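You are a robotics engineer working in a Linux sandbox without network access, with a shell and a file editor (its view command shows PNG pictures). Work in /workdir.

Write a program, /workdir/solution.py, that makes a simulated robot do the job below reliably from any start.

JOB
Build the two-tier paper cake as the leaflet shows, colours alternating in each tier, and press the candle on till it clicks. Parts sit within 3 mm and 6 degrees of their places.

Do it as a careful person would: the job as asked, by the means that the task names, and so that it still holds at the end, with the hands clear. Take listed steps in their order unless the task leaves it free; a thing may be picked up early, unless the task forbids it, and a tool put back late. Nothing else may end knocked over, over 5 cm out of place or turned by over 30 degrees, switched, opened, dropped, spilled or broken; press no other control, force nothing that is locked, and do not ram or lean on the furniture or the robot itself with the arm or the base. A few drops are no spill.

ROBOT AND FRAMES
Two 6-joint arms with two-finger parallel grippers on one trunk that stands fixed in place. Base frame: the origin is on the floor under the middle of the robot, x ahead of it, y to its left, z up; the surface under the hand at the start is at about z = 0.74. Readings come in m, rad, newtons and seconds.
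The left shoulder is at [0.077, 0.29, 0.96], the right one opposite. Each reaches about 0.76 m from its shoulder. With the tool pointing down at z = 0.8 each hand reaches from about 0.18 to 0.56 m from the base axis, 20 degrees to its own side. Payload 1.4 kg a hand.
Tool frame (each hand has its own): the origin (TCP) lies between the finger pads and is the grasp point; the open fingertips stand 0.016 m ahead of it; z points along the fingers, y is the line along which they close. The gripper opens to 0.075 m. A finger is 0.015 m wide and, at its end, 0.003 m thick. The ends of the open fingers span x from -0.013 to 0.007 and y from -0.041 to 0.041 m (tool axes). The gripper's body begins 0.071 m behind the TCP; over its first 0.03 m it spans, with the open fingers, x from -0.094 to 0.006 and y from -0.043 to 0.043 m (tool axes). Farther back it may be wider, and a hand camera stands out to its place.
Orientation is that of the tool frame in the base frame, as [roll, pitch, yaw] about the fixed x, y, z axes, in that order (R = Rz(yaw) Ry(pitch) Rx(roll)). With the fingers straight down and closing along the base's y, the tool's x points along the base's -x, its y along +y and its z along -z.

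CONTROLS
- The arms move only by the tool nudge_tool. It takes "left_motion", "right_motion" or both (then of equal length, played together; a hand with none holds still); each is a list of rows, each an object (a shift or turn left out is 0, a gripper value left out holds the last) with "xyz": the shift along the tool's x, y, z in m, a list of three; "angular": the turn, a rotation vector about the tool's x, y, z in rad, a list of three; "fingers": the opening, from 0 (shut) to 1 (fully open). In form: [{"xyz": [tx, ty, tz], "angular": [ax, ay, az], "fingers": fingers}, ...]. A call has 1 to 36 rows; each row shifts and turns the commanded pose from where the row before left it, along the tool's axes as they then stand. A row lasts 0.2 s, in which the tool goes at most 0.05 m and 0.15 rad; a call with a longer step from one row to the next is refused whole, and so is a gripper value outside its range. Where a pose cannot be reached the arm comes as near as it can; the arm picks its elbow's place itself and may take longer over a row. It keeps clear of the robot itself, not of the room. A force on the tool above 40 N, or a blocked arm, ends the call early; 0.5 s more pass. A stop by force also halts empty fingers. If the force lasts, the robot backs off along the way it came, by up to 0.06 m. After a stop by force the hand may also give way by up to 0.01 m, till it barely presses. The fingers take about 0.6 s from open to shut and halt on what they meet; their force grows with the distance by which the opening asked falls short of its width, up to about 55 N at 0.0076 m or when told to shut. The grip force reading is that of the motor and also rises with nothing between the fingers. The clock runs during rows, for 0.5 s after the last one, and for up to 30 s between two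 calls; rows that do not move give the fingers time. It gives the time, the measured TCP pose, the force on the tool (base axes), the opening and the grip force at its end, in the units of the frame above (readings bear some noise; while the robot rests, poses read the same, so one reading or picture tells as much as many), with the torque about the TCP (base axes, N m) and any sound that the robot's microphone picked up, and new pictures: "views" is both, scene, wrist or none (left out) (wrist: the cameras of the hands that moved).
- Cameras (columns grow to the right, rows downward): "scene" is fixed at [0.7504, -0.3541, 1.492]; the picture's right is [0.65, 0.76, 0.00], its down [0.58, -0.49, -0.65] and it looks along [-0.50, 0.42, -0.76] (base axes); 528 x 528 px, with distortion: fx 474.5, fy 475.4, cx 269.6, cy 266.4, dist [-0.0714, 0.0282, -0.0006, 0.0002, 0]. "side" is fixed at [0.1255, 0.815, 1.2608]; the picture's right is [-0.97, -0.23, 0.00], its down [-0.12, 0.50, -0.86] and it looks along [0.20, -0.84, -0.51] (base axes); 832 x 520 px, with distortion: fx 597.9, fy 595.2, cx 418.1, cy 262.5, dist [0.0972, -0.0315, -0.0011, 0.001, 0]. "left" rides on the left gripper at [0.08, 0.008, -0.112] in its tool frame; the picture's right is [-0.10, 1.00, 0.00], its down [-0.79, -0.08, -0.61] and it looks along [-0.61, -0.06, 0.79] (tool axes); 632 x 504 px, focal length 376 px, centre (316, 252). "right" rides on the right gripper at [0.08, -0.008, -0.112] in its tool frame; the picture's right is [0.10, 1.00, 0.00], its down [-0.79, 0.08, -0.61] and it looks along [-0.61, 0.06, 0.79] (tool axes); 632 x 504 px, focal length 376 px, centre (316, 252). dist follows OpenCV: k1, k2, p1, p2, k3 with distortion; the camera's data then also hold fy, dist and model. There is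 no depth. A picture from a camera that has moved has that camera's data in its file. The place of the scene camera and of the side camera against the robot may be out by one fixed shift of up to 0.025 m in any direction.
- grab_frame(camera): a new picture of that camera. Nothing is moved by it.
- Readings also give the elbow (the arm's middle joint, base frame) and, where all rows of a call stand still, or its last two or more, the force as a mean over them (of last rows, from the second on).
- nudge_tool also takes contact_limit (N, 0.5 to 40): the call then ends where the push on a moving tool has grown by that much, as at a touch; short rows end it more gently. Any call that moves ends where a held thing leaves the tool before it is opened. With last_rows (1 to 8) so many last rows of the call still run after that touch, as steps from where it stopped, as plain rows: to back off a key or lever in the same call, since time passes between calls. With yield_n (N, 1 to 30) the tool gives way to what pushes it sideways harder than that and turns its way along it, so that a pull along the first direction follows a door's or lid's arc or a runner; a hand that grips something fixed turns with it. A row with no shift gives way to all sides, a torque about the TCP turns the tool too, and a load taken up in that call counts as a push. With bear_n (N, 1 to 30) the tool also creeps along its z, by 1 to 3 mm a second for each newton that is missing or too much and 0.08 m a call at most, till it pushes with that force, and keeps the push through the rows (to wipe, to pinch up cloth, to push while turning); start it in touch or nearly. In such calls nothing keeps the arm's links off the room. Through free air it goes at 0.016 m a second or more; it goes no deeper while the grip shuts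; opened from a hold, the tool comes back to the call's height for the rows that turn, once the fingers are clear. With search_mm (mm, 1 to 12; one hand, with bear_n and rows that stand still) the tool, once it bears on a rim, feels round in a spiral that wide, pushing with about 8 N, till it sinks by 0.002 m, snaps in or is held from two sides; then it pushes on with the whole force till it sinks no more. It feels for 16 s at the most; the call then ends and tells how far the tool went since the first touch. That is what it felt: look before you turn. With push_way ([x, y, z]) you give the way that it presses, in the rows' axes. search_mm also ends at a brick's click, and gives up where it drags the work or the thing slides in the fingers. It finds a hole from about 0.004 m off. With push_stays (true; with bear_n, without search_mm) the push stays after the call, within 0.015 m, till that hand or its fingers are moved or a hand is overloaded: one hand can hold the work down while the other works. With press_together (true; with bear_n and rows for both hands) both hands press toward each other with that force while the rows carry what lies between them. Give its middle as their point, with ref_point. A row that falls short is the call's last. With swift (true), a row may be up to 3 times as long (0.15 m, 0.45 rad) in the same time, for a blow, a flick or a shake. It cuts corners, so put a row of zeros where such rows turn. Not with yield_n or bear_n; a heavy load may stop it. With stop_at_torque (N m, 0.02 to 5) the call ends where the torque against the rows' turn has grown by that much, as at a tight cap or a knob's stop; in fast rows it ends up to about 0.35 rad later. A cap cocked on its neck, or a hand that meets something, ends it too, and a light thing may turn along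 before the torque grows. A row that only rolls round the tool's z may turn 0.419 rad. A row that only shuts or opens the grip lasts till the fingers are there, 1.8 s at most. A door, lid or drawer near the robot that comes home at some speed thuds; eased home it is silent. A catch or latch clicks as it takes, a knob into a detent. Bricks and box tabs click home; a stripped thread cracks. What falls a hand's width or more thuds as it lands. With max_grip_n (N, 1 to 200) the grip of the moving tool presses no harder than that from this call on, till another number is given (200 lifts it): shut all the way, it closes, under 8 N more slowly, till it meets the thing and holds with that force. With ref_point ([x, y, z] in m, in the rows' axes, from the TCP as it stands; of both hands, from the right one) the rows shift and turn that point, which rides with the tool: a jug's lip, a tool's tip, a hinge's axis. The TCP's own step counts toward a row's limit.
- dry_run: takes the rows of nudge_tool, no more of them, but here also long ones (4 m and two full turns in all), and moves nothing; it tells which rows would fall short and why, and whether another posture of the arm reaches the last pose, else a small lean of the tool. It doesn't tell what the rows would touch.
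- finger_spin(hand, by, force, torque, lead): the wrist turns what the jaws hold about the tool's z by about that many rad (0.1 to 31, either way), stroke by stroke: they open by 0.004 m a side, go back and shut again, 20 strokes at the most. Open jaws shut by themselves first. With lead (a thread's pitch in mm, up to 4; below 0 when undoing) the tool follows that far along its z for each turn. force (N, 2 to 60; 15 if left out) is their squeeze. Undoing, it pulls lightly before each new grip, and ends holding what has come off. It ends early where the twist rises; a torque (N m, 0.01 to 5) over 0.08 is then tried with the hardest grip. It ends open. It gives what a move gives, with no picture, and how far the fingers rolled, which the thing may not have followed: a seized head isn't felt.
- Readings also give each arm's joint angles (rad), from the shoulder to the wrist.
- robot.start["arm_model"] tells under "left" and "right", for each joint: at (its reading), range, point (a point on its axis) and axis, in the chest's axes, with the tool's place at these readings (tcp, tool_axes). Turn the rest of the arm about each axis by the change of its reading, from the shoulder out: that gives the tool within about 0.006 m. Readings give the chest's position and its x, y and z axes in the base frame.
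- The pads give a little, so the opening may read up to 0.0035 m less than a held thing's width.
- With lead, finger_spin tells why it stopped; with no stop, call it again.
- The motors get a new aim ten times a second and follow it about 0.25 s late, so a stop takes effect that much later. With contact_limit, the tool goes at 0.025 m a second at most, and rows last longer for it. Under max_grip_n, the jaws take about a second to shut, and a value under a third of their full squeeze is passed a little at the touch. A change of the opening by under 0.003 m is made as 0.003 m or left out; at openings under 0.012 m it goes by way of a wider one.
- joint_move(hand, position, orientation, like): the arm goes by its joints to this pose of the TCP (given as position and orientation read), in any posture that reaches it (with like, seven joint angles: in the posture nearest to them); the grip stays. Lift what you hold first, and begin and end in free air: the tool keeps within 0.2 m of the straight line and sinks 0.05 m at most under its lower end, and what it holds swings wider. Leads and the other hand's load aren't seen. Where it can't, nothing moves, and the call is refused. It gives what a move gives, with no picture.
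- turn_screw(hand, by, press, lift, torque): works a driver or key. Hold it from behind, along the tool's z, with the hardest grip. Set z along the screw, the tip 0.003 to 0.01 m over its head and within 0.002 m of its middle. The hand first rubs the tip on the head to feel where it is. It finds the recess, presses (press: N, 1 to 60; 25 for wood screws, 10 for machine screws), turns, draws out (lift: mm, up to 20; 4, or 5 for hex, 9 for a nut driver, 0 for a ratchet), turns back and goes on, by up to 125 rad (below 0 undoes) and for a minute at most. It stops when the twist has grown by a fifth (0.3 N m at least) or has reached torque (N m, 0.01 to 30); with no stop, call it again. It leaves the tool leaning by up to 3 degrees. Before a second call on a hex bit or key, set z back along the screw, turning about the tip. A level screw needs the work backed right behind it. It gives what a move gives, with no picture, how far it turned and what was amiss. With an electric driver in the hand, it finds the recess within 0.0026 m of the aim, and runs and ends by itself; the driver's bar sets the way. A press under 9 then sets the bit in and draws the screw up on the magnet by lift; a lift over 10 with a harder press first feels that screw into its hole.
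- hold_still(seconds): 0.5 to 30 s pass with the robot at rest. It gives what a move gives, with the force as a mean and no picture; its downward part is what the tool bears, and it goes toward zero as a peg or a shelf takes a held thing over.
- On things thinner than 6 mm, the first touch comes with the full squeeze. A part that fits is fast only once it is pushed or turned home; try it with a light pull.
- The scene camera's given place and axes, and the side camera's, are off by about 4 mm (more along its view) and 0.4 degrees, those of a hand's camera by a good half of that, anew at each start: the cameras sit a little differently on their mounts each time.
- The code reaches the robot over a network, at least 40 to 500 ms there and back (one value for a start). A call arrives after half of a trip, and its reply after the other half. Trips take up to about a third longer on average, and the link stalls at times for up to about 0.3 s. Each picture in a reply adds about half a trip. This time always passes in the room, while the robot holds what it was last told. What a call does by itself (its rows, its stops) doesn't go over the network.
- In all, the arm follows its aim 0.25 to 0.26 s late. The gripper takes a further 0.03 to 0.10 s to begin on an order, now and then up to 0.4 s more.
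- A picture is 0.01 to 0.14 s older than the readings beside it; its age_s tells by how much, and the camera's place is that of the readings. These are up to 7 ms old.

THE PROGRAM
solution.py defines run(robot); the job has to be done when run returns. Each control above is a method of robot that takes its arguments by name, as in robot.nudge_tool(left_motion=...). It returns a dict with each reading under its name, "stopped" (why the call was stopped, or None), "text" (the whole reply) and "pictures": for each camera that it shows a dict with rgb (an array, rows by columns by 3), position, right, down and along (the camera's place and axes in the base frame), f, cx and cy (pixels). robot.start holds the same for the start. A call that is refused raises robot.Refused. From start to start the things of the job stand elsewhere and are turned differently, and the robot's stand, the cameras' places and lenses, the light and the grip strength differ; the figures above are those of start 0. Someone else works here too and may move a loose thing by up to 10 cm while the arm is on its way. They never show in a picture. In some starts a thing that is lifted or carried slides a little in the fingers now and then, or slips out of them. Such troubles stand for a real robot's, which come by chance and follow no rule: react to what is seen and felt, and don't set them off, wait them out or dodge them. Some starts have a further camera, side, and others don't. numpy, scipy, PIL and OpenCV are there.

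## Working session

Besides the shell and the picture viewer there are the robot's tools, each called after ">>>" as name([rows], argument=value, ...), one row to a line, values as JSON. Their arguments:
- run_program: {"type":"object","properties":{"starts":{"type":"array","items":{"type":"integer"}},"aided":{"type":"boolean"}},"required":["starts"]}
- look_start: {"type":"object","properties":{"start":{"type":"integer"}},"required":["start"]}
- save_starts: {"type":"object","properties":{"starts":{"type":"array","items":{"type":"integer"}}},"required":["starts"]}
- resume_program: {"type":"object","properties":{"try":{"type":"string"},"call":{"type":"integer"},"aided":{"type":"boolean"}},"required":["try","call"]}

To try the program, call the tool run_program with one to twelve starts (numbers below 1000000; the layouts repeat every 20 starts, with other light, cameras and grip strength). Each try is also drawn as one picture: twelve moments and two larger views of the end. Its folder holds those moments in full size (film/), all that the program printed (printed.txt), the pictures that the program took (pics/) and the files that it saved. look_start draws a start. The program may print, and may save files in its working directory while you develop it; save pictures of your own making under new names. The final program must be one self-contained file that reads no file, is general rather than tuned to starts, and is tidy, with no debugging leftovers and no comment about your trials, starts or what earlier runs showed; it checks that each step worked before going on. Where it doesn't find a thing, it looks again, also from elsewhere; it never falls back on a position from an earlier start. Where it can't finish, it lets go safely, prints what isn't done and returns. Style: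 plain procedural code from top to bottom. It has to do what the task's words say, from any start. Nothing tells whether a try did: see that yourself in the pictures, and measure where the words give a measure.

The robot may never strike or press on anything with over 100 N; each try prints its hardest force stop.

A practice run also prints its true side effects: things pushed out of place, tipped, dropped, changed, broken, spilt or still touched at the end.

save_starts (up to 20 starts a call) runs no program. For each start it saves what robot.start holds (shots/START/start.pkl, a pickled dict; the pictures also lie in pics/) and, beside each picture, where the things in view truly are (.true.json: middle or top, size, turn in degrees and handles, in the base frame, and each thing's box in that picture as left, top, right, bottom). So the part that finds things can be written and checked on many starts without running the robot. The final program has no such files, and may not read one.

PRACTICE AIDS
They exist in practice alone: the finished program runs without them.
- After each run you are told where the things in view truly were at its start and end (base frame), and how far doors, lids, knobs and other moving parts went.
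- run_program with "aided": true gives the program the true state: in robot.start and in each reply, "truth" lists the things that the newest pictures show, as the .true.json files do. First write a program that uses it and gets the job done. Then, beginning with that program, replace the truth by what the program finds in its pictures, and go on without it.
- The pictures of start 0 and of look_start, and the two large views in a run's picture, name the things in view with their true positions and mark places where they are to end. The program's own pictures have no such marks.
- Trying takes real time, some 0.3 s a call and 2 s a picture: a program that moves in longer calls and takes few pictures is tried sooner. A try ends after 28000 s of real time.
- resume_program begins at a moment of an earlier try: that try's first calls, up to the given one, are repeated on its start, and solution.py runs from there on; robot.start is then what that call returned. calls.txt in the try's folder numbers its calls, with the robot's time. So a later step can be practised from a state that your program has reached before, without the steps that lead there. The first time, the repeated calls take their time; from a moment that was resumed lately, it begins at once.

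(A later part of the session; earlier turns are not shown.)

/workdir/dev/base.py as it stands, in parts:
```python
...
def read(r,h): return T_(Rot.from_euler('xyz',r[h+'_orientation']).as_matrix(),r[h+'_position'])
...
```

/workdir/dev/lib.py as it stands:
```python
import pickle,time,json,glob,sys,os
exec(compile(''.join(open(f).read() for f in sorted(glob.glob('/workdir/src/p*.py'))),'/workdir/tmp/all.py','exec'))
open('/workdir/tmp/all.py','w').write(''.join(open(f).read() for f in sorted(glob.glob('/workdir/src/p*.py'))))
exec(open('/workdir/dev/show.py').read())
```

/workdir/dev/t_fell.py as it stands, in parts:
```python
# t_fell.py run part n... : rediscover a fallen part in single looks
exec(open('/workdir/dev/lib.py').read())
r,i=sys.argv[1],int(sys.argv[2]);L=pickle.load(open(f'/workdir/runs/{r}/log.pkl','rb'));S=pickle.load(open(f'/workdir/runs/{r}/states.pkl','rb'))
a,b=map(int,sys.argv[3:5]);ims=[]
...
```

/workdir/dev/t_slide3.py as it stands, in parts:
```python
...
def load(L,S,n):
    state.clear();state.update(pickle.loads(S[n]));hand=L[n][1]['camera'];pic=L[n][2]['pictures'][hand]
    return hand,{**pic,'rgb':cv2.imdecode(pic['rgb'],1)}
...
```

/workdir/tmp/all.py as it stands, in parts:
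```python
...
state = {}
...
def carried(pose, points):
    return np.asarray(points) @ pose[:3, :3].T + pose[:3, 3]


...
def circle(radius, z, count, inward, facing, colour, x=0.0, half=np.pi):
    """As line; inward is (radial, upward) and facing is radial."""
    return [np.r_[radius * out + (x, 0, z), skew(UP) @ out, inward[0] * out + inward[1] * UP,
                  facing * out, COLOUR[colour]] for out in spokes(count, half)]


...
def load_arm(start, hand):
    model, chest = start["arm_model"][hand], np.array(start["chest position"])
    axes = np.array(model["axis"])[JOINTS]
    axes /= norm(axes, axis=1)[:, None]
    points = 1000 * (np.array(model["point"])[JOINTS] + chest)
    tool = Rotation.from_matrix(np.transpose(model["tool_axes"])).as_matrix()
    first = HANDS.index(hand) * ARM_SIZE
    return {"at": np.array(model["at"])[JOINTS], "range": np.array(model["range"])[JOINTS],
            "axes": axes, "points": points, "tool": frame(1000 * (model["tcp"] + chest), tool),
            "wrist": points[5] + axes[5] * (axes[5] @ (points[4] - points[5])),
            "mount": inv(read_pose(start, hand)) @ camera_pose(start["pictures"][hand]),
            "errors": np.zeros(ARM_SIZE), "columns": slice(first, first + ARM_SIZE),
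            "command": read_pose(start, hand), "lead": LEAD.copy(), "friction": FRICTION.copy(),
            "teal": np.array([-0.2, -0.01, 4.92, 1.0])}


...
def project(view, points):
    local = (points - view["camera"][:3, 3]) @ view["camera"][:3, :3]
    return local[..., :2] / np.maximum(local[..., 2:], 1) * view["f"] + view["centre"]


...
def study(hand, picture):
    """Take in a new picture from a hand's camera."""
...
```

View /workdir/tmp/m.png

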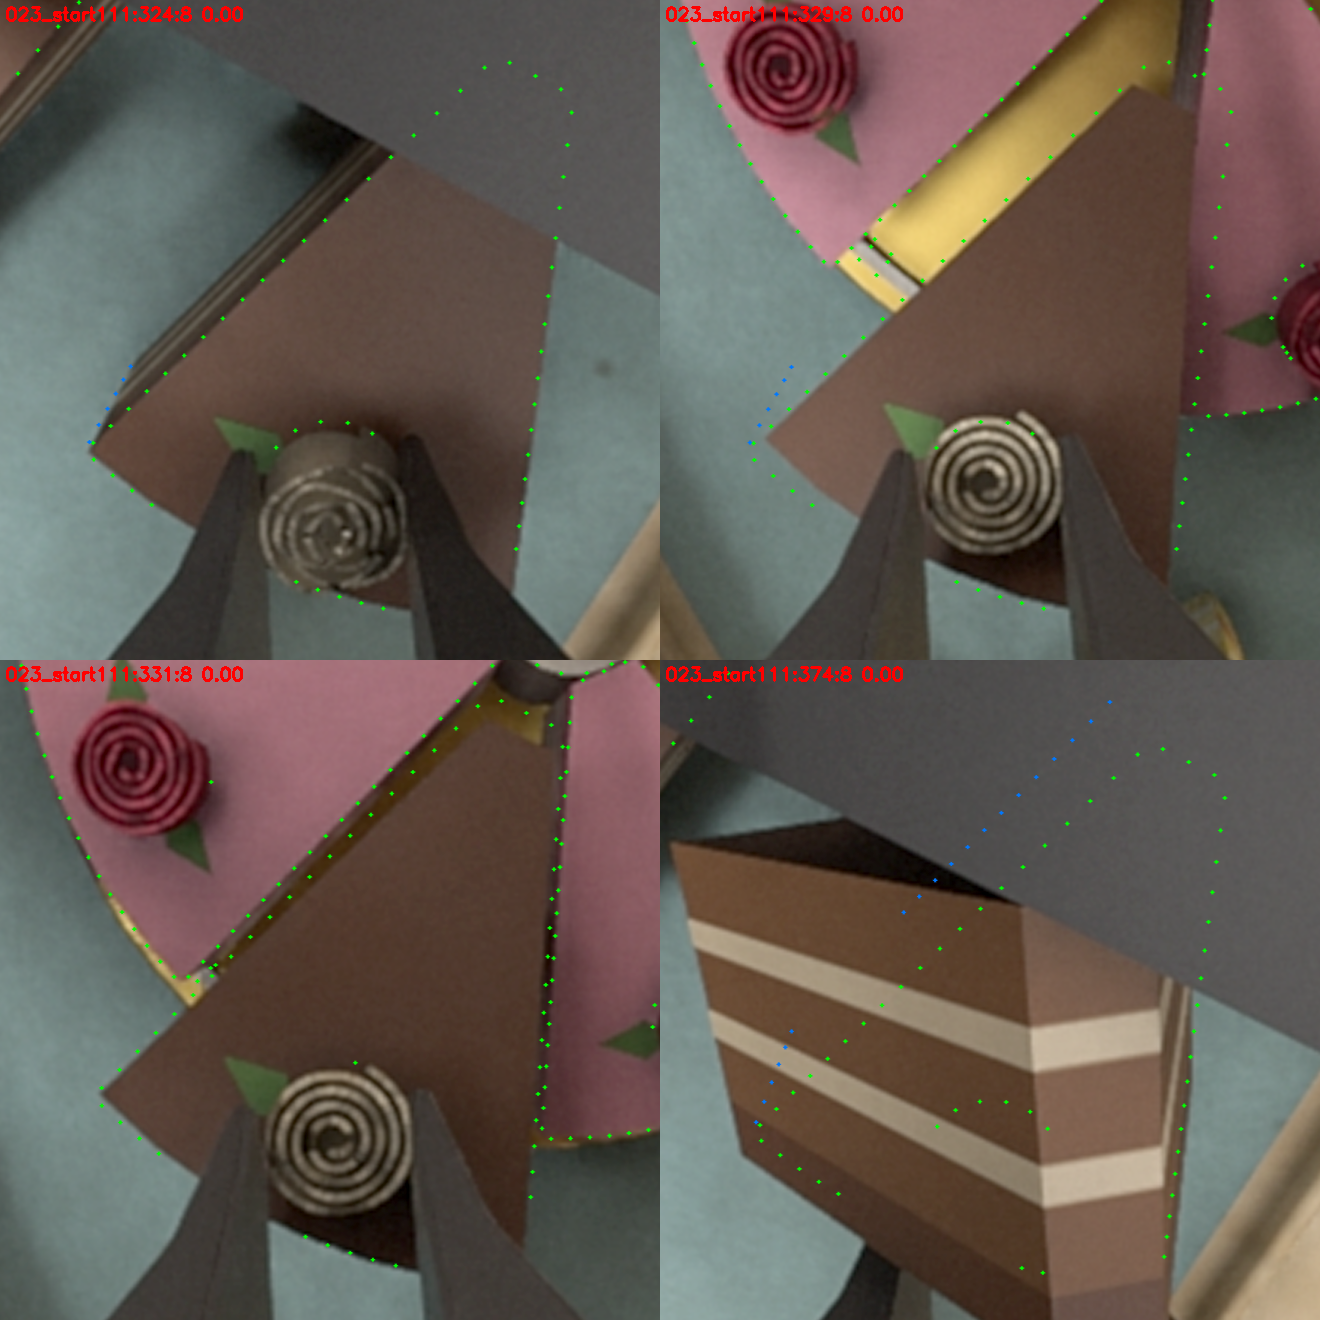

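```bash
cd /workdir; export OMP_NUM_THREADS=1; cat > dev/t_slab.py <<'E'
exec(open('/workdir/dev/lib.py').read())
r=sys.argv[1];L=pickle.load(open(f'/workdir/runs/{r}/log.pkl','rb'));S=pickle.load(open(f'/workdir/runs/{r}/states.pkl','rb'));ims=[]
for n in map(int,sys.argv[2:]):
    state.clear();state.update(pickle.loads(S[n]));rep=L[n][2];hand=L[n][1]['camera'];pic=rep['pictures'][hand];rgb=cv2.imdecode(pic['rgb'],1)
    v=study(hand,{**pic,'rgb':rgb});im=np.ascontiguousarray(rgb[:,:,::-1]);print(n,v['camera'][:3,3].round())
    for x,z,c in((135,885,(0,0,255)),(150,885,(0,255,0)),(165,885,(255,0,0)),(150,840,(0,255,255))):
        for y in range(-500,500,6):
            p=np.array([[x,y,z]],float)
            if carried(inv(v['camera']),p)[0,2]>10:
                u=project(v,p)[0]
                if abs(u).max()<2000: cv2.circle(im,tuple(int(a) for a in u),1,c,-1)
    cv2.putText(im,str(n),(5,490),0,.7,(0,0,255),2);ims.append(im)
cv2.imwrite('/workdir/tmp/m.png',np.vstack([np.hstack(ims[i:i+2]) for i in range(0,len(ims),2)]))
E
python3 dev/t_slab.py 023_start111 318 324 378 381; python3 -c "
import pickle;L=pickle.load(open('runs/023_start111/log.pkl','rb'));print(L[0][2]['chest position'],L[0][2]['chest axes'],L[0][2]['arm_model']['left']['point'][0])"
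```

```text
318 [162. 344. 978.]
324 [155. 341. 927.]
378 [143. 334. 968.]
381 [ 204.  362. 1096.]
[0.0, 0.0, 0.96] [[1.0, 0.0004, 0.0], [-0.0004, 1.0, 0.0], [0.0, 0.0, 1.0]] [0.06, 0.3, -0.0409]
```

View /workdir/tmp/m.png

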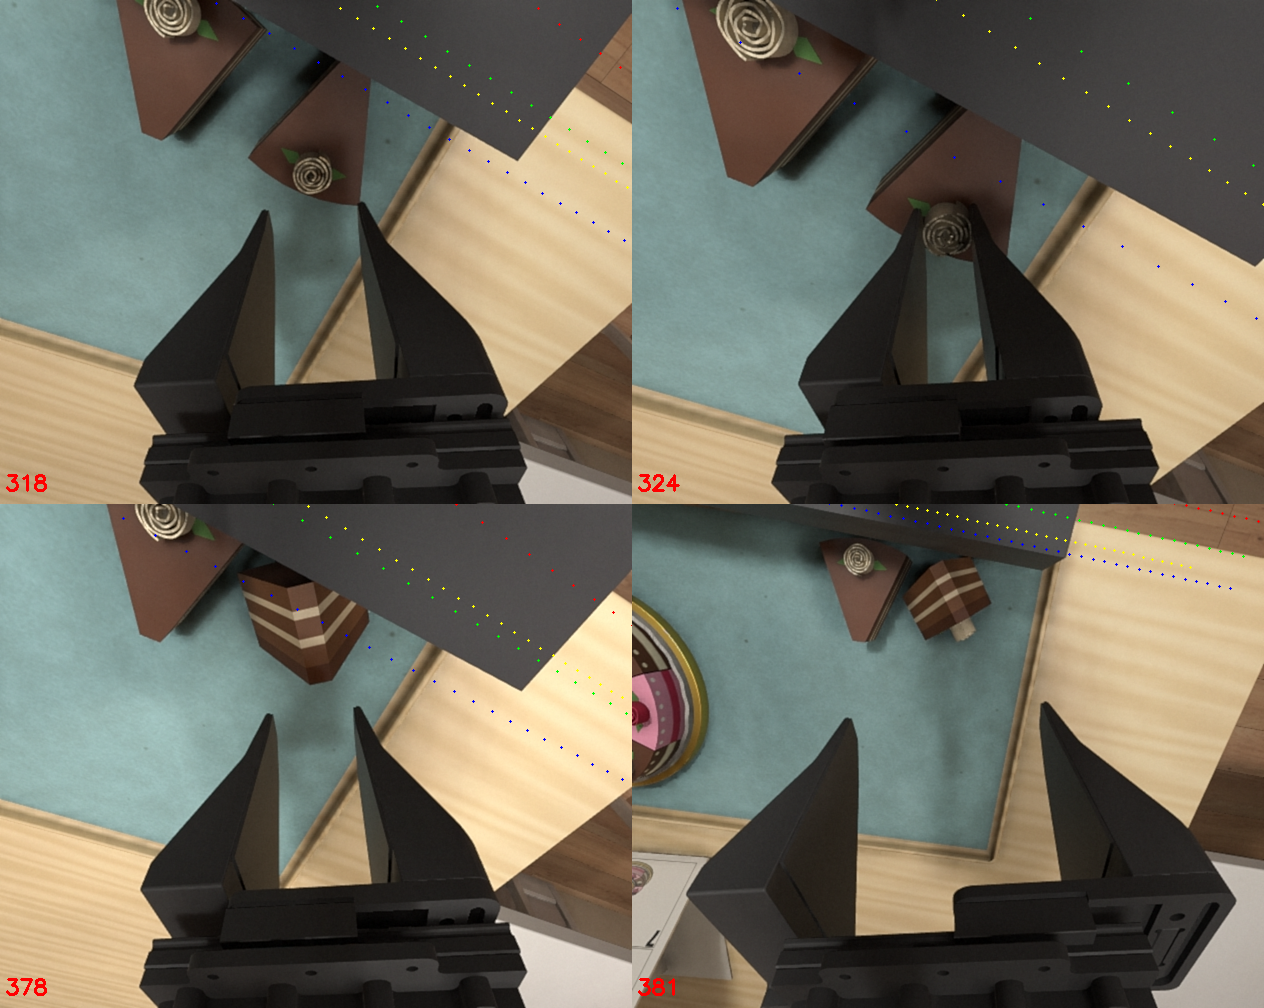

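```bash
cd /workdir; export OMP_NUM_THREADS=1; cat > tmp/t1.py <<'E'
exec(open('/workdir/dev/lib.py').read())
r='023_start111';L=pickle.load(open(f'/workdir/runs/{r}/log.pkl','rb'));S=pickle.load(open(f'/workdir/runs/{r}/states.pkl','rb'));R={}
def ray(n,u):
    state.clear();state.update(pickle.loads(S[n]));rep=L[n][2];hand=L[n][1]['camera'];pic=rep['pictures'][hand];rgb=cv2.imdecode(pic['rgb'],1)
    v=study(hand,{**pic,'rgb':rgb});d=v['camera'][:3,:3]@np.r_[(np.array(u)-v['centre'])/v['f'],1];return v['camera'][:3,3],d/norm(d)
rs=[ray(318,(518,160)),ray(324,(625,265)),ray(378,(521,185)),ray(381,(429,52))]
A=sum(np.eye(3)-np.outer(d,d) for e,d in rs);p=np.linalg.solve(A,sum((np.eye(3)-np.outer(d,d))@e for e,d in rs));print(p,[round(norm(np.cross(p-e,d)),1) for e,d in rs])
e,d=ray(381,(415,66));print(e+d*(p[0]-e[0])/d[0],e+d*(p[1]-e[1])/d[1])
D=[t for t in L[0][2]['truth'] if 'drum' in t['name']];print(D[0]['centre'],state['parts'][0]['pose'][:3,3])
for s in range(0,20,2):
    st=pickle.load(open(f'/workdir/shots/{s}/start.pkl','rb'));print(s,st['arm_model']['left']['point'][0],st['chest position'],end='; ')
E
python3 tmp/t1.py
```

```text
[161.37 413.73 860.95] [np.float64(0.8), np.float64(0.5), np.float64(0.2), np.float64(1.1)]
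[161.37 419.61 797.04] [165.72 413.73 827.73]
[0.326, 0.06, 0.804] [330.91  46.03 745.06]
0 [0.06, 0.3, -0.0409] [0.0, 0.0, 0.9599]; 2 [0.06, 0.3, -0.0409] [0.0, 0.0001, 0.9598]; 4 [0.06, 0.3, -0.0409] [0.0, 0.0001, 0.96]; 6 [0.06, 0.3, -0.0409] [0.0, 0.0002, 0.9601]; 8 [0.06, 0.3, -0.0409] [0.0001, 0.0, 0.9601]; 10 [0.06, 0.3, -0.0409] [-0.0, -0.0, 0.9601]; 12 [0.06, 0.3, -0.0409] [0.0001, 0.0002, 0.9601]; 14 [0.06, 0.3, -0.0409] [0.0, -0.0001, 0.96]; 16 [0.06, 0.3, -0.0409] [-0.0002, -0.0002, 0.9599]; 18 [0.06, 0.3, -0.0409] [-0.0001, 0.0001, 0.9601]; 
```

```bash
cd /workdir; export OMP_NUM_THREADS=1; sed -i 's/^    study(hand,{\*\*pic,.rgb.:cv2.imdecode(pic\[.rgb.\],1)})/    v=study(hand,{**pic,"rgb":cv2.imdecode(pic["rgb"],1)})/' dev/t_truth.py; python3 dev/t_truth.py 023_start121 364 420 12 | cut -c1-100; echo; python3 dev/t_truth.py 023_start4 423 470 14 | cut -c1-100; grep -E "^ *(38[0-9]|39[0-9]) " runs/023_start121/trace.txt | grep -v look | cut -c1-120
```

```text
364  | 12  m0.00 err [-5.8  3.2 -0.5] yaw 9/10 tilt 0.1/0 z 768
366  | 12  m0.64 err [-5.2  2.5 -0.4] yaw 10/10 tilt 0.1/0 z 768
368  | 12  m0.64 err [-5.3  2.5 -0.3] yaw 10/10 tilt 0.1/0 z 768
370  | 12  m0.63 err [-5.3  2.5 -0.3] yaw 10/10 tilt 0.1/0 z 768
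375  | 12H m0.00 err [-4.   1.6  3.8] yaw 10/10 tilt 0.5/0 z 768
378  | 12H m0.00 err [3.4 0.2 2.4] yaw 27/27 tilt 0.3/0 z 882
380  | 12H m0.00 err [2.8 0.3 2.3] yaw 27/27 tilt 0.2/0 z 860
383  | 12H m0.00 err [4.2 0.5 2.5] yaw 27/27 tilt 0.2/0 z 831
392  | 12H m0.00 err [ 4.3 -1.2  2.8] yaw 27/27 tilt 0.2/0 z 823
394  | 12H m0.00 err [ 4.2 -0.9  2.3] yaw 27/27 tilt 0.9/1 z 832
403  | 12H m0.00 err [ 4.5 -0.8  1.8] yaw 27/26 tilt 1.1/0 z 824
405  | 12H m0.00 err [ 4.1 -0.5  2.6] yaw 28/28 tilt 1.0/0 z 833
414  | 12H m0.00 err [ 4.7 -0.9  3. ] yaw 28/28 tilt 1.0/0 z 823
416  | 12H m0.00 err [ 3.9 -0.5  2.9] yaw 28/27 tilt 1.3/1 z 832

426  | 14  m0.82 err [ 6.8 -3.8 -0.4] yaw -9/-11 tilt 0.1/0 z 768
428  | 14  m0.73 err [ 6.9 -3.6 -0.4] yaw -9/-11 tilt 0.1/0 z 768
430  | 14  m0.59 err [ 6.9 -3.6 -0.4] yaw -9/-11 tilt 0.1/0 z 768
434  | 14H m0.00 err [ 6.9 -3.8 -0.5] yaw -9/-11 tilt 0.0/0 z 768
439  | 14H m0.00 err [ 0.  -0.8 -1.2] yaw -153/-154 tilt 0.4/0 z 885
441  | 14H m0.00 err [ 0.  -1.6 -1.6] yaw -153/-154 tilt 0.3/0 z 863
444  | 14H m0.00 err [-0.6 -1.   2.9] yaw -153/-155 tilt 0.3/1 z 828
449  | 14H m0.00 err [-0.8 -0.9  3. ] yaw -153/-155 tilt 0.2/0 z 823
451  | 14H m0.00 err [-0.5 -0.7  3.4] yaw -153/-154 tilt 0.5/1 z 828
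454  | 14H m0.00 err [-0.8 -1.1  3.2] yaw -153/-154 tilt 0.1/1 z 823
456  | 14H m0.00 err [-1.2 -1.4  2.6] yaw -153/-155 tilt 0.3/1 z 828
465  | 14H m0.00 err [ 0.3 -0.8  3. ] yaw -153/-154 tilt 0.2/1 z 823
 380  797.2 settle True 0 [ 0.1 -1.3  1.5 -0.1 -0.1 -0.1]
 381  800.5 glide z870 [-0.1 -1.6  1.8  0.  -0.1 -0.2] F [1.1, -0.4, -0.1] gap 18.8
 382  803.0 glide z862 [ 1.1 -0.9  1.2 -0.  -0.3  0. ] F [1.7, -0.2, 0.3] gap 18.8
 390  815.4 settle False 7 [ 2.2 -0.1  1.2  0.  -0.1 -0.1]
 391  817.8 glide z851 [ 2.4 -0.7  3.9  0.  -0.3  0. ] F [1.6, 0.2, 0.7] gap 18.8
 392  817.8 RISE yellow 2.8 [ 1.6 -1.3  2.7]
 393  820.8 glide z862 [ 4.  -0.8  1.9 -0.1 -0.9 -0.2] F [1.0, -0.9, -0.7] gap 18.8
```

```bash
cd /workdir && wc -l src/*.py && cat src/p1*.py src/p2*.py src/p3*.py
```

```text
   79 src/p1_geometry.py
  180 src/p2_models.py
  124 src/p3_arms.py
  556 src/p4_vision.py
  206 src/p5_motion.py
  143 src/p6_plan.py
  443 src/p7_job.py
 1731 total
"""Build the two-tier paper cake and press the candle on.

The hand cameras fit outline models of the parts. One Kalman filter holds the poses of the
parts together with the errors of both arms, so every picture also calibrates the arm.
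Lengths are in millimetres and angles in radians.
"""
import cv2
import numpy as np
from numpy.linalg import inv, norm
from scipy.optimize import linear_sum_assignment
from scipy.spatial.transform import Rotation

HANDS = ("left", "right")
UP = np.array([0.0, 0.0, 1.0])
NONE = np.zeros(3)
DEGREE = np.pi / 180
TRAY_HEIGHT = 745.0

state = {}


# ---------------------------------------------------------------- frames

def rotation(vector):
    return cv2.Rodrigues(np.array(vector, float))[0]


def rotation_vector(matrix):
    return Rotation.from_matrix(matrix[:3, :3]).as_rotvec()


def frame(place=NONE, turn=NONE):
    pose = np.eye(4)
    pose[:3, :3] = rotation(turn) if np.ndim(turn) == 1 else turn
    pose[:3, 3] = place
    return pose


def shifted(pose, shift):
    return frame(shift) @ pose


def carried(pose, points):
    return np.asarray(points) @ pose[:3, :3].T + pose[:3, 3]


def skew(v):
    return np.array([[0, -v[2], v[1]], [v[2], 0, -v[0]], [-v[1], v[0], 0]])


def adjoint(pose):
    """Map a small shift and turn in the axes of pose to a twist about the base origin."""
    matrix = np.zeros((6, 6))
    matrix[:3, :3] = matrix[3:, 3:] = pose[:3, :3]
    matrix[:3, 3:] = skew(pose[:3, 3]) @ pose[:3, :3]
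    return matrix


def angle_about(axis, a, b):
    return np.arctan2(axis @ skew(a) @ b, a @ b - (a @ axis) * (b @ axis))


def wrapped(angle):
    return (angle + np.pi) % (2 * np.pi) - np.pi


def heading(pose):
    return np.arctan2(pose[1, 0], pose[0, 0])


def tilt(pose):
    return np.arccos(np.clip(pose[2, 2], -1, 1))


def between(a, b, share):
    turn = rotation_vector(a[:3, :3].T @ b[:3, :3])
    return frame(a[:3, 3] + share * (b[:3, 3] - a[:3, 3]), a[:3, :3] @ rotation(share * turn))


# ---------------------------------------------------------------- models of the parts

# log(R/G), log(B/G) and log(G) against the tray's teal, then the spread of each
COLOURS = {
    "any": (0.00, 0.00, 0.00, 9.0, 9.0, 9.0),
    "teal": (0.00, 0.00, -0.10, 0.06, 0.06, 0.6),
    "gold": (0.45, -0.77, -0.35, 0.10, 0.14, 0.8),
    "paper": (0.23, -0.05, 0.05, 0.09, 0.11, 0.6),
    "tube": (0.23, -0.08, -0.30, 0.10, 0.14, 0.7),
    "wood": (0.40, -0.35, -0.40, 0.13, 0.18, 0.8),
    "blue": (-0.25, 0.37, -0.65, 0.16, 0.11, 0.8),
    "wax": (-0.03, 0.22, -0.45, 0.22, 0.13, 0.8),
    "flame": (0.70, -1.10, -0.45, 0.14, 0.30, 0.8),
    "finger": (0.22, -0.05, -1.60, 0.16, 0.16, 0.6),
    "pink": (0.61, 0.13, -0.25, 0.12, 0.07, 0.7),
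    "pink rose": (1.30, 0.28, -1.60, 0.30, 0.16, 0.8),
    "brown": (0.55, -0.20, -0.95, 0.09, 0.08, 0.6),
    "brown rose": (0.30, -0.18, -0.40, 0.10, 0.09, 0.7),
    "yellow": (0.37, -0.90, -0.05, 0.08, 0.16, 0.65),
    "yellow rose": (0.85, -0.69, -0.90, 0.18, 0.20, 0.7),
    "white": (0.24, -0.03, 0.05, 0.07, 0.06, 0.6),
    "white rose": (0.76, 0.20, -0.90, 0.18, 0.10, 0.7),
}
COLOUR_TABLE = np.array(list(COLOURS.values()), np.float32)
COLOUR = {name: index for index, name in enumerate(COLOURS)}


def line(a, b, count, inward, facing, colour):
    """Outline samples: point, tangent, way into the coloured face, face normal, colour."""
    a, b = np.array(a, float), np.array(b, float)
    return [np.r_[a + (i + 0.5) / count * (b - a), (b - a) / norm(b - a), inward, facing, COLOUR[colour]]
            for i in range(count)]


def spokes(count, half=np.pi):
    angles = ((np.arange(count) + 0.5) / count * 2 - 1) * half
    return np.c_[np.cos(angles), np.sin(angles), np.zeros(count)]


def circle(radius, z, count, inward, facing, colour, x=0.0, half=np.pi):
    """As line; inward is (radial, upward) and facing is radial."""
    return [np.r_[radius * out + (x, 0, z), skew(UP) @ out, inward[0] * out + inward[1] * UP,
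                  facing * out, COLOUR[colour]] for out in spokes(count, half)]


def patch(radii, z, count, colour, x=0.0, half=np.pi, sign=1):
    """Samples of a level face: point and colour; a negative colour must be absent there."""
    return [np.r_[radius * out + (x, 0, z), sign * COLOUR[colour]]
            for radius in radii for out in spokes(count, half)]


def prism(corners, low, high):
    """A convex solid as planes: outward normal and offset."""
    corners = np.array(corners, float)[:, :2]
    sides = np.roll(corners, -1, 0) - corners
    normals = np.c_[sides[:, 1], -sides[:, 0]] / norm(sides, axis=1)[:, None]
    walls = np.c_[normals, np.zeros(len(corners)), (normals * corners).sum(1)]
    return np.vstack([walls, (0, 0, 1, high), (0, 0, -1, -low)])


def cylinder(radius, low, high, x=0.0, count=12):
    return prism(radius * spokes(count) + (x, 0, 0), low, high)


def wedge_model(colour, tip, corner, radius, height, rose_x):
    rose, rose_top = colour + " rose", height + 13.7
    bend = ((radius - corner[0]) ** 2 + corner[1] ** 2) / (2 * (radius - corner[0]))
    half, count = np.arcsin(corner[1] / bend), round(radius / 4.3)
    edges = circle(bend, height, count, (-1, 0), 0, colour, radius - bend, half)
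    edges += line((tip[0], -tip[1], height), (*tip, height), 3, (1, 0, 0), NONE, colour)
    edges += circle(9.3, height, 16, (0, 1), 1, rose, rose_x)
    faces = patch([3], rose_top, 4, rose, rose_x) + patch([6.5], rose_top, 8, rose, rose_x)
    faces += patch([radius + 5], height, 5, colour, half=0.35, sign=-1)
    for side in (-1, 1):
        a, b = np.array([tip[0], side * tip[1], 0]), np.array([corner[0], side * corner[1], 0])
        out = side * skew(UP) @ (b - a) / norm(b - a)
        top = height * UP
        edges += line(a + top, b + top, count, -out, NONE, colour) + line(a, b, count, UP, out, "any")
        for foot in (a, b):
            edges += line(foot, foot + top, 6, (0.6 * radius, 0, 0) - foot, NONE, "any")
        for share in np.linspace(0.1, 0.92, 8):
            point = a + share * (b - a) + top
            faces += [np.r_[point - 3.5 * out, COLOUR[colour]], np.r_[point + 4 * out, -COLOUR[colour]]]
    outline = np.vstack([(*tip, 0), (tip[0], -tip[1], 0),
                         bend * spokes(5, half * 1.25) + (radius - bend, 0, 0)])
    return {"edges": np.array(edges), "faces": np.array(faces), "round": False,
            "posts": [(rose_x, 9.3, height + 2, rose_top - 2, 3, rose)],
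            "solids": [prism(outline, 0, height), cylinder(9, height, rose_top, rose_x)],
            "bulk": np.array([(rose_x, 9, rose_top), (0.67 * radius, 1.15 * corner[1], height - 4),
                              (0.33 * radius, 18, height - 4)]),
            "middle": np.array([(tip[0] + radius) / 2, 0, height / 2]), "size": radius * 0.53,
            "grip": np.array([rose_x, 0, height + 2.5]), "width": 18.0, "height": height,
            "aside": 2 + radius / 10, "rise": 60.0}


def plate_model(radius, floor, rim, hub, hub_top):
    inner, outer, rim_top = rim
    count = round(radius * 1.25)
    edges = circle(radius, 0, count, (0, 1), 1, "any")
    edges += circle(outer, rim_top, count, (-1, 0), 0, "paper") + circle(inner, rim_top, count, (1, 0), 0, "paper")
    edges += circle(inner, floor, count, (-1, 0), -1, "gold")
    edges += circle(hub, hub_top, 20, (-1, 0), 0, "paper") + circle(hub, floor, 20, (1, 0), 1, "gold")
    faces = patch([inner * 0.6, inner - 7], floor, 20, "gold") + patch([hub - 3.5], hub_top, 6, "paper")
    faces += patch([radius + 8], 0, 20, "gold", sign=-1)
    return {"edges": np.array(edges), "faces": np.array(faces), "round": True,
            "posts": [(0, hub, floor, hub_top, 10, "tube")],
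            "solids": [cylinder(hub, floor, hub_top), cylinder(radius - 0.5, 0, floor - 0.5, count=24)],
            "bulk": np.array([(0, radius, rim_top), (0, hub, hub_top)]),
            "middle": np.array([0, 0, floor]), "size": radius, "floor": floor, "rim": rim_top, "hub": hub_top}


def drum_model():
    model = plate_model(96.6, 12.1, (86.7, 90.4, 18.9), 12.5, 52.3)
    model["posts"] += [(0, 4, 52.3, 103, 12, "wood"), (0, 4, 104, 113, 6, "wood")]
    model["solids"].append(cylinder(4, 52.3, 118))
    return {**model, "bulk": np.vstack([model["bulk"], (0, 4, 118)])}


def board_model():
    model = plate_model(56.2, 3.0, (52.4, 55.8, 8.9), 10.55, 50.6)
    model["edges"] = np.vstack([model["edges"], circle(4.4, 50.6, 12, (1, 0), 0, "paper")])
    return {**model, "grip": np.array([0, 0, 32.0]), "width": 21.1, "aside": 0.0, "rise": 78.0, "hover": 14.0,
            "stub": 8.0}


def candle_model():
    edges = circle(11, 0, 20, (0, 1), 1, "any") + circle(11, 3.85, 20, (-1, 0), -1, "gold")
    edges += circle(7.4, 3.85, 16, (0, 1), 1, "blue") + circle(7.4, 45.1, 16, (-1, 0), 0, "blue")
    edges += circle(7.5, 15, 14, (0, -1), 1, "blue") + circle(7.5, 37.5, 14, (0, 1), 1, "blue")
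    faces = sum((patch([4], z, 4, "wax") for z in (10, 18, 26, 34)), []) + patch([4], 41, 6, "blue")
    faces += patch([1], 58, 3, "flame") + patch([14], 4, 8, "blue", sign=-1)
    return {"edges": np.array(edges), "faces": np.array(faces), "round": True,
            "posts": [(0, 7.4, 3.85, 45.1, 16, "wax"), (0, 4.1, 53, 58, 3, "flame")],
            "solids": [cylinder(7.4, 3.85, 45.1), cylinder(4, 45.1, 67), cylinder(11, 0, 3.85)],
            "bulk": np.array([(0, 11, 67)]),
            "middle": np.array([0, 0, 25.0]), "size": 14.0, "grip": np.array([0, 0, 7.0]), "width": 14.8,
            "aside": 0.0, "rise": 42.0, "hover": 28.0}


def finger_model(side):
    inward = np.array([0, -side, 0])
    edges = line((6.8, side * 2.7, 15.8), (6.8, side * 7.5, -11.2), 12, inward, NONE, "finger")
    edges += line((6.8, side * 7.5, -11.2), (6.8, side * 19, -38.7), 11, inward, NONE, "finger")
    edges += line((6.8, 0, 15.8), (6.8, side * 2.7, 15.8), 2, -UP, NONE, "finger")
    edges += line((6.8, 0, 15.8), (-5.8, 0, 15.8), 5, -inward, NONE, "finger")
    edges += line((-5.8, 0, 15.8), (-40.1, side * 1.5, -24.2), 16, -inward, NONE, "finger")
    return {"edges": np.array(edges), "posts": [], "middle": NONE}


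def gripper_solids(gap):
    """The fingers and the body of the gripper, in the tool frame."""
    solids = [np.array([(1, 0, 0, 7), (-1, 0, 0, 94), (0, 1, 0, 48), (0, -1, 0, 48), (0, 0, 1, -58), (0, 0, -1, 200)])]
    for side in (-1, 1):
        for thick, slope, low, high in ((5.6, 0.18, -11.5, 16), (2.8, 0.42, -60, -11.5)):
            planes = np.array([(1, 0, 0, 7), (-1, 0, 0.95, 22), (0, 0, 1, high), (0, 0, -1, -low),
                               (0, -side, 0, -gap / 2), (0, side, slope, gap / 2 + thick)])
            solids.append(planes / norm(planes[:, :3], axis=1)[:, None])
    return solids


def gripper_points(gap):
    """Points all over the fingers, the gripper's body and the camera, in the tool frame."""
    points = [(x, y, z) for x in np.linspace(-94, 7, 11) for y in np.linspace(-48, 48, 11) for z in (-71, -105)]
    points += [(x, y, z) for x in np.linspace(15, 110, 10) for y in np.linspace(-32, 32, 7)
               for z in (-112 + 0.7 * max(min(x, 95) - 70, 0), -135)]
    for z in np.linspace(16, -68, 11):
        thick = max(5.6 - 0.18 * z, 2.8 - 0.42 * z)
        points += [(x, side * (gap / 2 + y), z) for x in np.linspace(0.95 * z - 22, 7, int(3 + (16 - z) / 9))
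                   for y in (0, thick / 2, thick) for side in (-1, 1)]
    return np.array(points)


MODELS = {"drum": drum_model(), "board": board_model(), "candle": candle_model(),
          "finger+": finger_model(1), "finger-": finger_model(-1)}
LARGE, SMALL = ("pink", "brown"), ("yellow", "white")
MODELS.update({name: wedge_model(name, (12.2, 5.07), (78.55, 32.59), 85, 39.7, 68.9) for name in LARGE})
MODELS.update({name: wedge_model(name, (11.6, 6.06), (45.27, 25.47), 52, 31.7, 36.3) for name in SMALL})
KIT = ["drum"] + 4 * ["pink"] + 4 * ["brown"] + ["board"] + 3 * ["yellow"] + 3 * ["white"] + ["candle"]


# ---------------------------------------------------------------- arms

# The errors of an arm, as the filter holds them.
OFFSET, SAG, STAND, PLAY, MOUNT = slice(0, 6), slice(6, 12), slice(12, 18), slice(18, 24), slice(24, 30)
ERROR_SPREAD = np.r_[[0.035] * 6, 0, 2e-5, 3e-5, 8e-5, 8e-5, 0, [20] * 3, [0.012] * 3,
                     [0.6] * 3, [0.0035] * 3, [1.5] * 3, [0.003] * 3]
ARM_SIZE = len(ERROR_SPREAD)
JOINTS = [0, 1, 3, 4, 5, 6]
LEAST_BEND = 0.25
# A joint starts to turn when its aim is FRICTION away from the middle of its dead band, which lies at LEAD.
FRICTION = np.array([0.008, 0.019, 0.015, 0.015, 0.013, 0.016])
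LEAD = np.array([0, -0.004, -0.001, -0.002, 0, 0])
STIFFNESS = 1000 * np.array([72, 72, 72, 24, 10, 10])


def read_pose(reply, hand):
    turn = Rotation.from_euler("xyz", reply[hand + "_orientation"]).as_matrix()
    return frame(1000 * np.array(reply[hand + "_position"]), turn)


def camera_pose(picture):
    axes = np.transpose([picture["right"], picture["down"], picture["along"]])
    return frame(1000 * np.array(picture["position"]), Rotation.from_matrix(axes).as_matrix())


def load_arm(start, hand):
    model, chest = start["arm_model"][hand], np.array(start["chest position"])
    axes = np.array(model["axis"])[JOINTS]
    axes /= norm(axes, axis=1)[:, None]
    points = 1000 * (np.array(model["point"])[JOINTS] + chest)
    tool = Rotation.from_matrix(np.transpose(model["tool_axes"])).as_matrix()
    first = HANDS.index(hand) * ARM_SIZE
    return {"at": np.array(model["at"])[JOINTS], "range": np.array(model["range"])[JOINTS],
            "axes": axes, "points": points, "tool": frame(1000 * (model["tcp"] + chest), tool),
            "wrist": points[5] + axes[5] * (axes[5] @ (points[4] - points[5])),
            "mount": inv(read_pose(start, hand)) @ camera_pose(start["pictures"][hand]),
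            "errors": np.zeros(ARM_SIZE), "columns": slice(first, first + ARM_SIZE),
            "command": read_pose(start, hand), "lead": LEAD.copy(), "friction": FRICTION.copy(),
            "teal": np.array([-0.2, -0.01, 4.92, 1.0])}


def chain(arm, joints):
    """The tool's pose by the arm model, and the twist of each joint."""
    pose, twists = np.eye(4), np.zeros((6, 6))
    for i, (axis, point) in enumerate(zip(arm["axes"], arm["points"])):
        twists[3:, i] = pose[:3, :3] @ axis
        twists[:3, i] = skew(carried(pose, point)) @ twists[3:, i]
        turn = rotation(axis * (joints[i] - arm["at"][i]))
        pose = pose @ frame(point - turn @ point, turn)
    return pose @ arm["tool"], twists


def model_joints(arm, tool):
    """Invert chain. A pose beyond reach is drawn in; also give by how much."""
    (swing, pitch, _, _, yaw, roll), points = arm["axes"], arm["points"]
    motion = tool @ inv(arm["tool"])
    wrist = carried(motion, arm["wrist"]) - points[0]
    base = angle_about(swing, arm["wrist"] - points[0], wrist)
    back = rotation(-base * swing)
    turn = back @ motion[:3, :3]
    total = angle_about(pitch, skew(pitch) @ roll, skew(pitch) @ turn @ roll)
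    turn = rotation(-total * pitch) @ turn
    fifth = angle_about(yaw, roll, turn @ roll)
    sixth = angle_about(roll, yaw, rotation(-fifth * yaw) @ turn @ yaw)
    upper, fore = points[2] - points[1], points[3] - points[2]
    span = points[0] + back @ wrist + rotation(total * pitch) @ (points[3] - arm["wrist"]) - points[1]
    squares, product = upper @ upper + fore @ fore, 2 * norm(upper) * norm(fore)
    room = np.sqrt(max(squares + product * np.cos(LEAST_BEND) - span[2] ** 2, 1.0))
    short = max(norm(span[:2]) - room, 0.0)
    span[:2] *= 1 - short / norm(span[:2])
    elbow = np.arccos(np.clip((span @ span - squares) / product, -1, 1)) - angle_about(pitch, upper, fore)
    shoulder = angle_about(pitch, upper + rotation(elbow * pitch) @ fore, span)
    joints = arm["at"] + (base, shoulder, elbow, total - shoulder - elbow, fifth, sixth)
    return wrapped(joints), short


def levers(arm, joints):
    """How fast each joint lifts the gripper's weight."""
    pose, twists = chain(arm, joints)
    return twists[2] - skew(carried(pose, (-40, 0, -100)))[2] @ twists[3:]


def friction_at(arm, joints):
    """The shoulder's friction grows with its load."""
    return arm["friction"] * (1, 0.37 + abs(levers(arm, joints)[1]) / 475, 1, 1, 1, 1)


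def corrections(arm):
    errors, shoulder = arm["errors"], frame(arm["points"][0])
    return shoulder @ frame(*errors[STAND].reshape(2, 3)) @ inv(shoulder), frame(*errors[PLAY].reshape(2, 3))


def true_tool(arm, joints):
    """The tool's true pose at these readings, and its twist for each error of the arm."""
    lever, (stand, play) = levers(arm, joints), corrections(arm)
    pose, twists = chain(arm, joints + arm["errors"][OFFSET] + arm["errors"][SAG] * lever)
    pose, twists = stand @ pose @ play, adjoint(stand) @ twists
    return pose, np.hstack([twists, twists * lever, adjoint(frame(arm["points"][0])), adjoint(pose), np.zeros((6, 6))])


def joints_for(arm, tool):
    """Invert true_tool; also give how far the pose lies beyond reach."""
    stand, play = corrections(arm)
    joints, short = model_joints(arm, inv(stand) @ tool @ inv(play))
    joints = joints - arm["errors"][OFFSET]
    return joints - arm["errors"][SAG] * levers(arm, joints), short


def joint_room(arm, joints):
    return min((joints - arm["range"][:, 0]).min(), (arm["range"][:, 1] - joints).min())


def joints_now(hand):
    return model_joints(state[hand], read_pose(state["reply"], hand))[0]


def tool_now(hand):
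    return true_tool(state[hand], joints_now(hand))[0]


def gap_now(hand):
    return 1000 * state["reply"][hand + "_finger_gap"]
```

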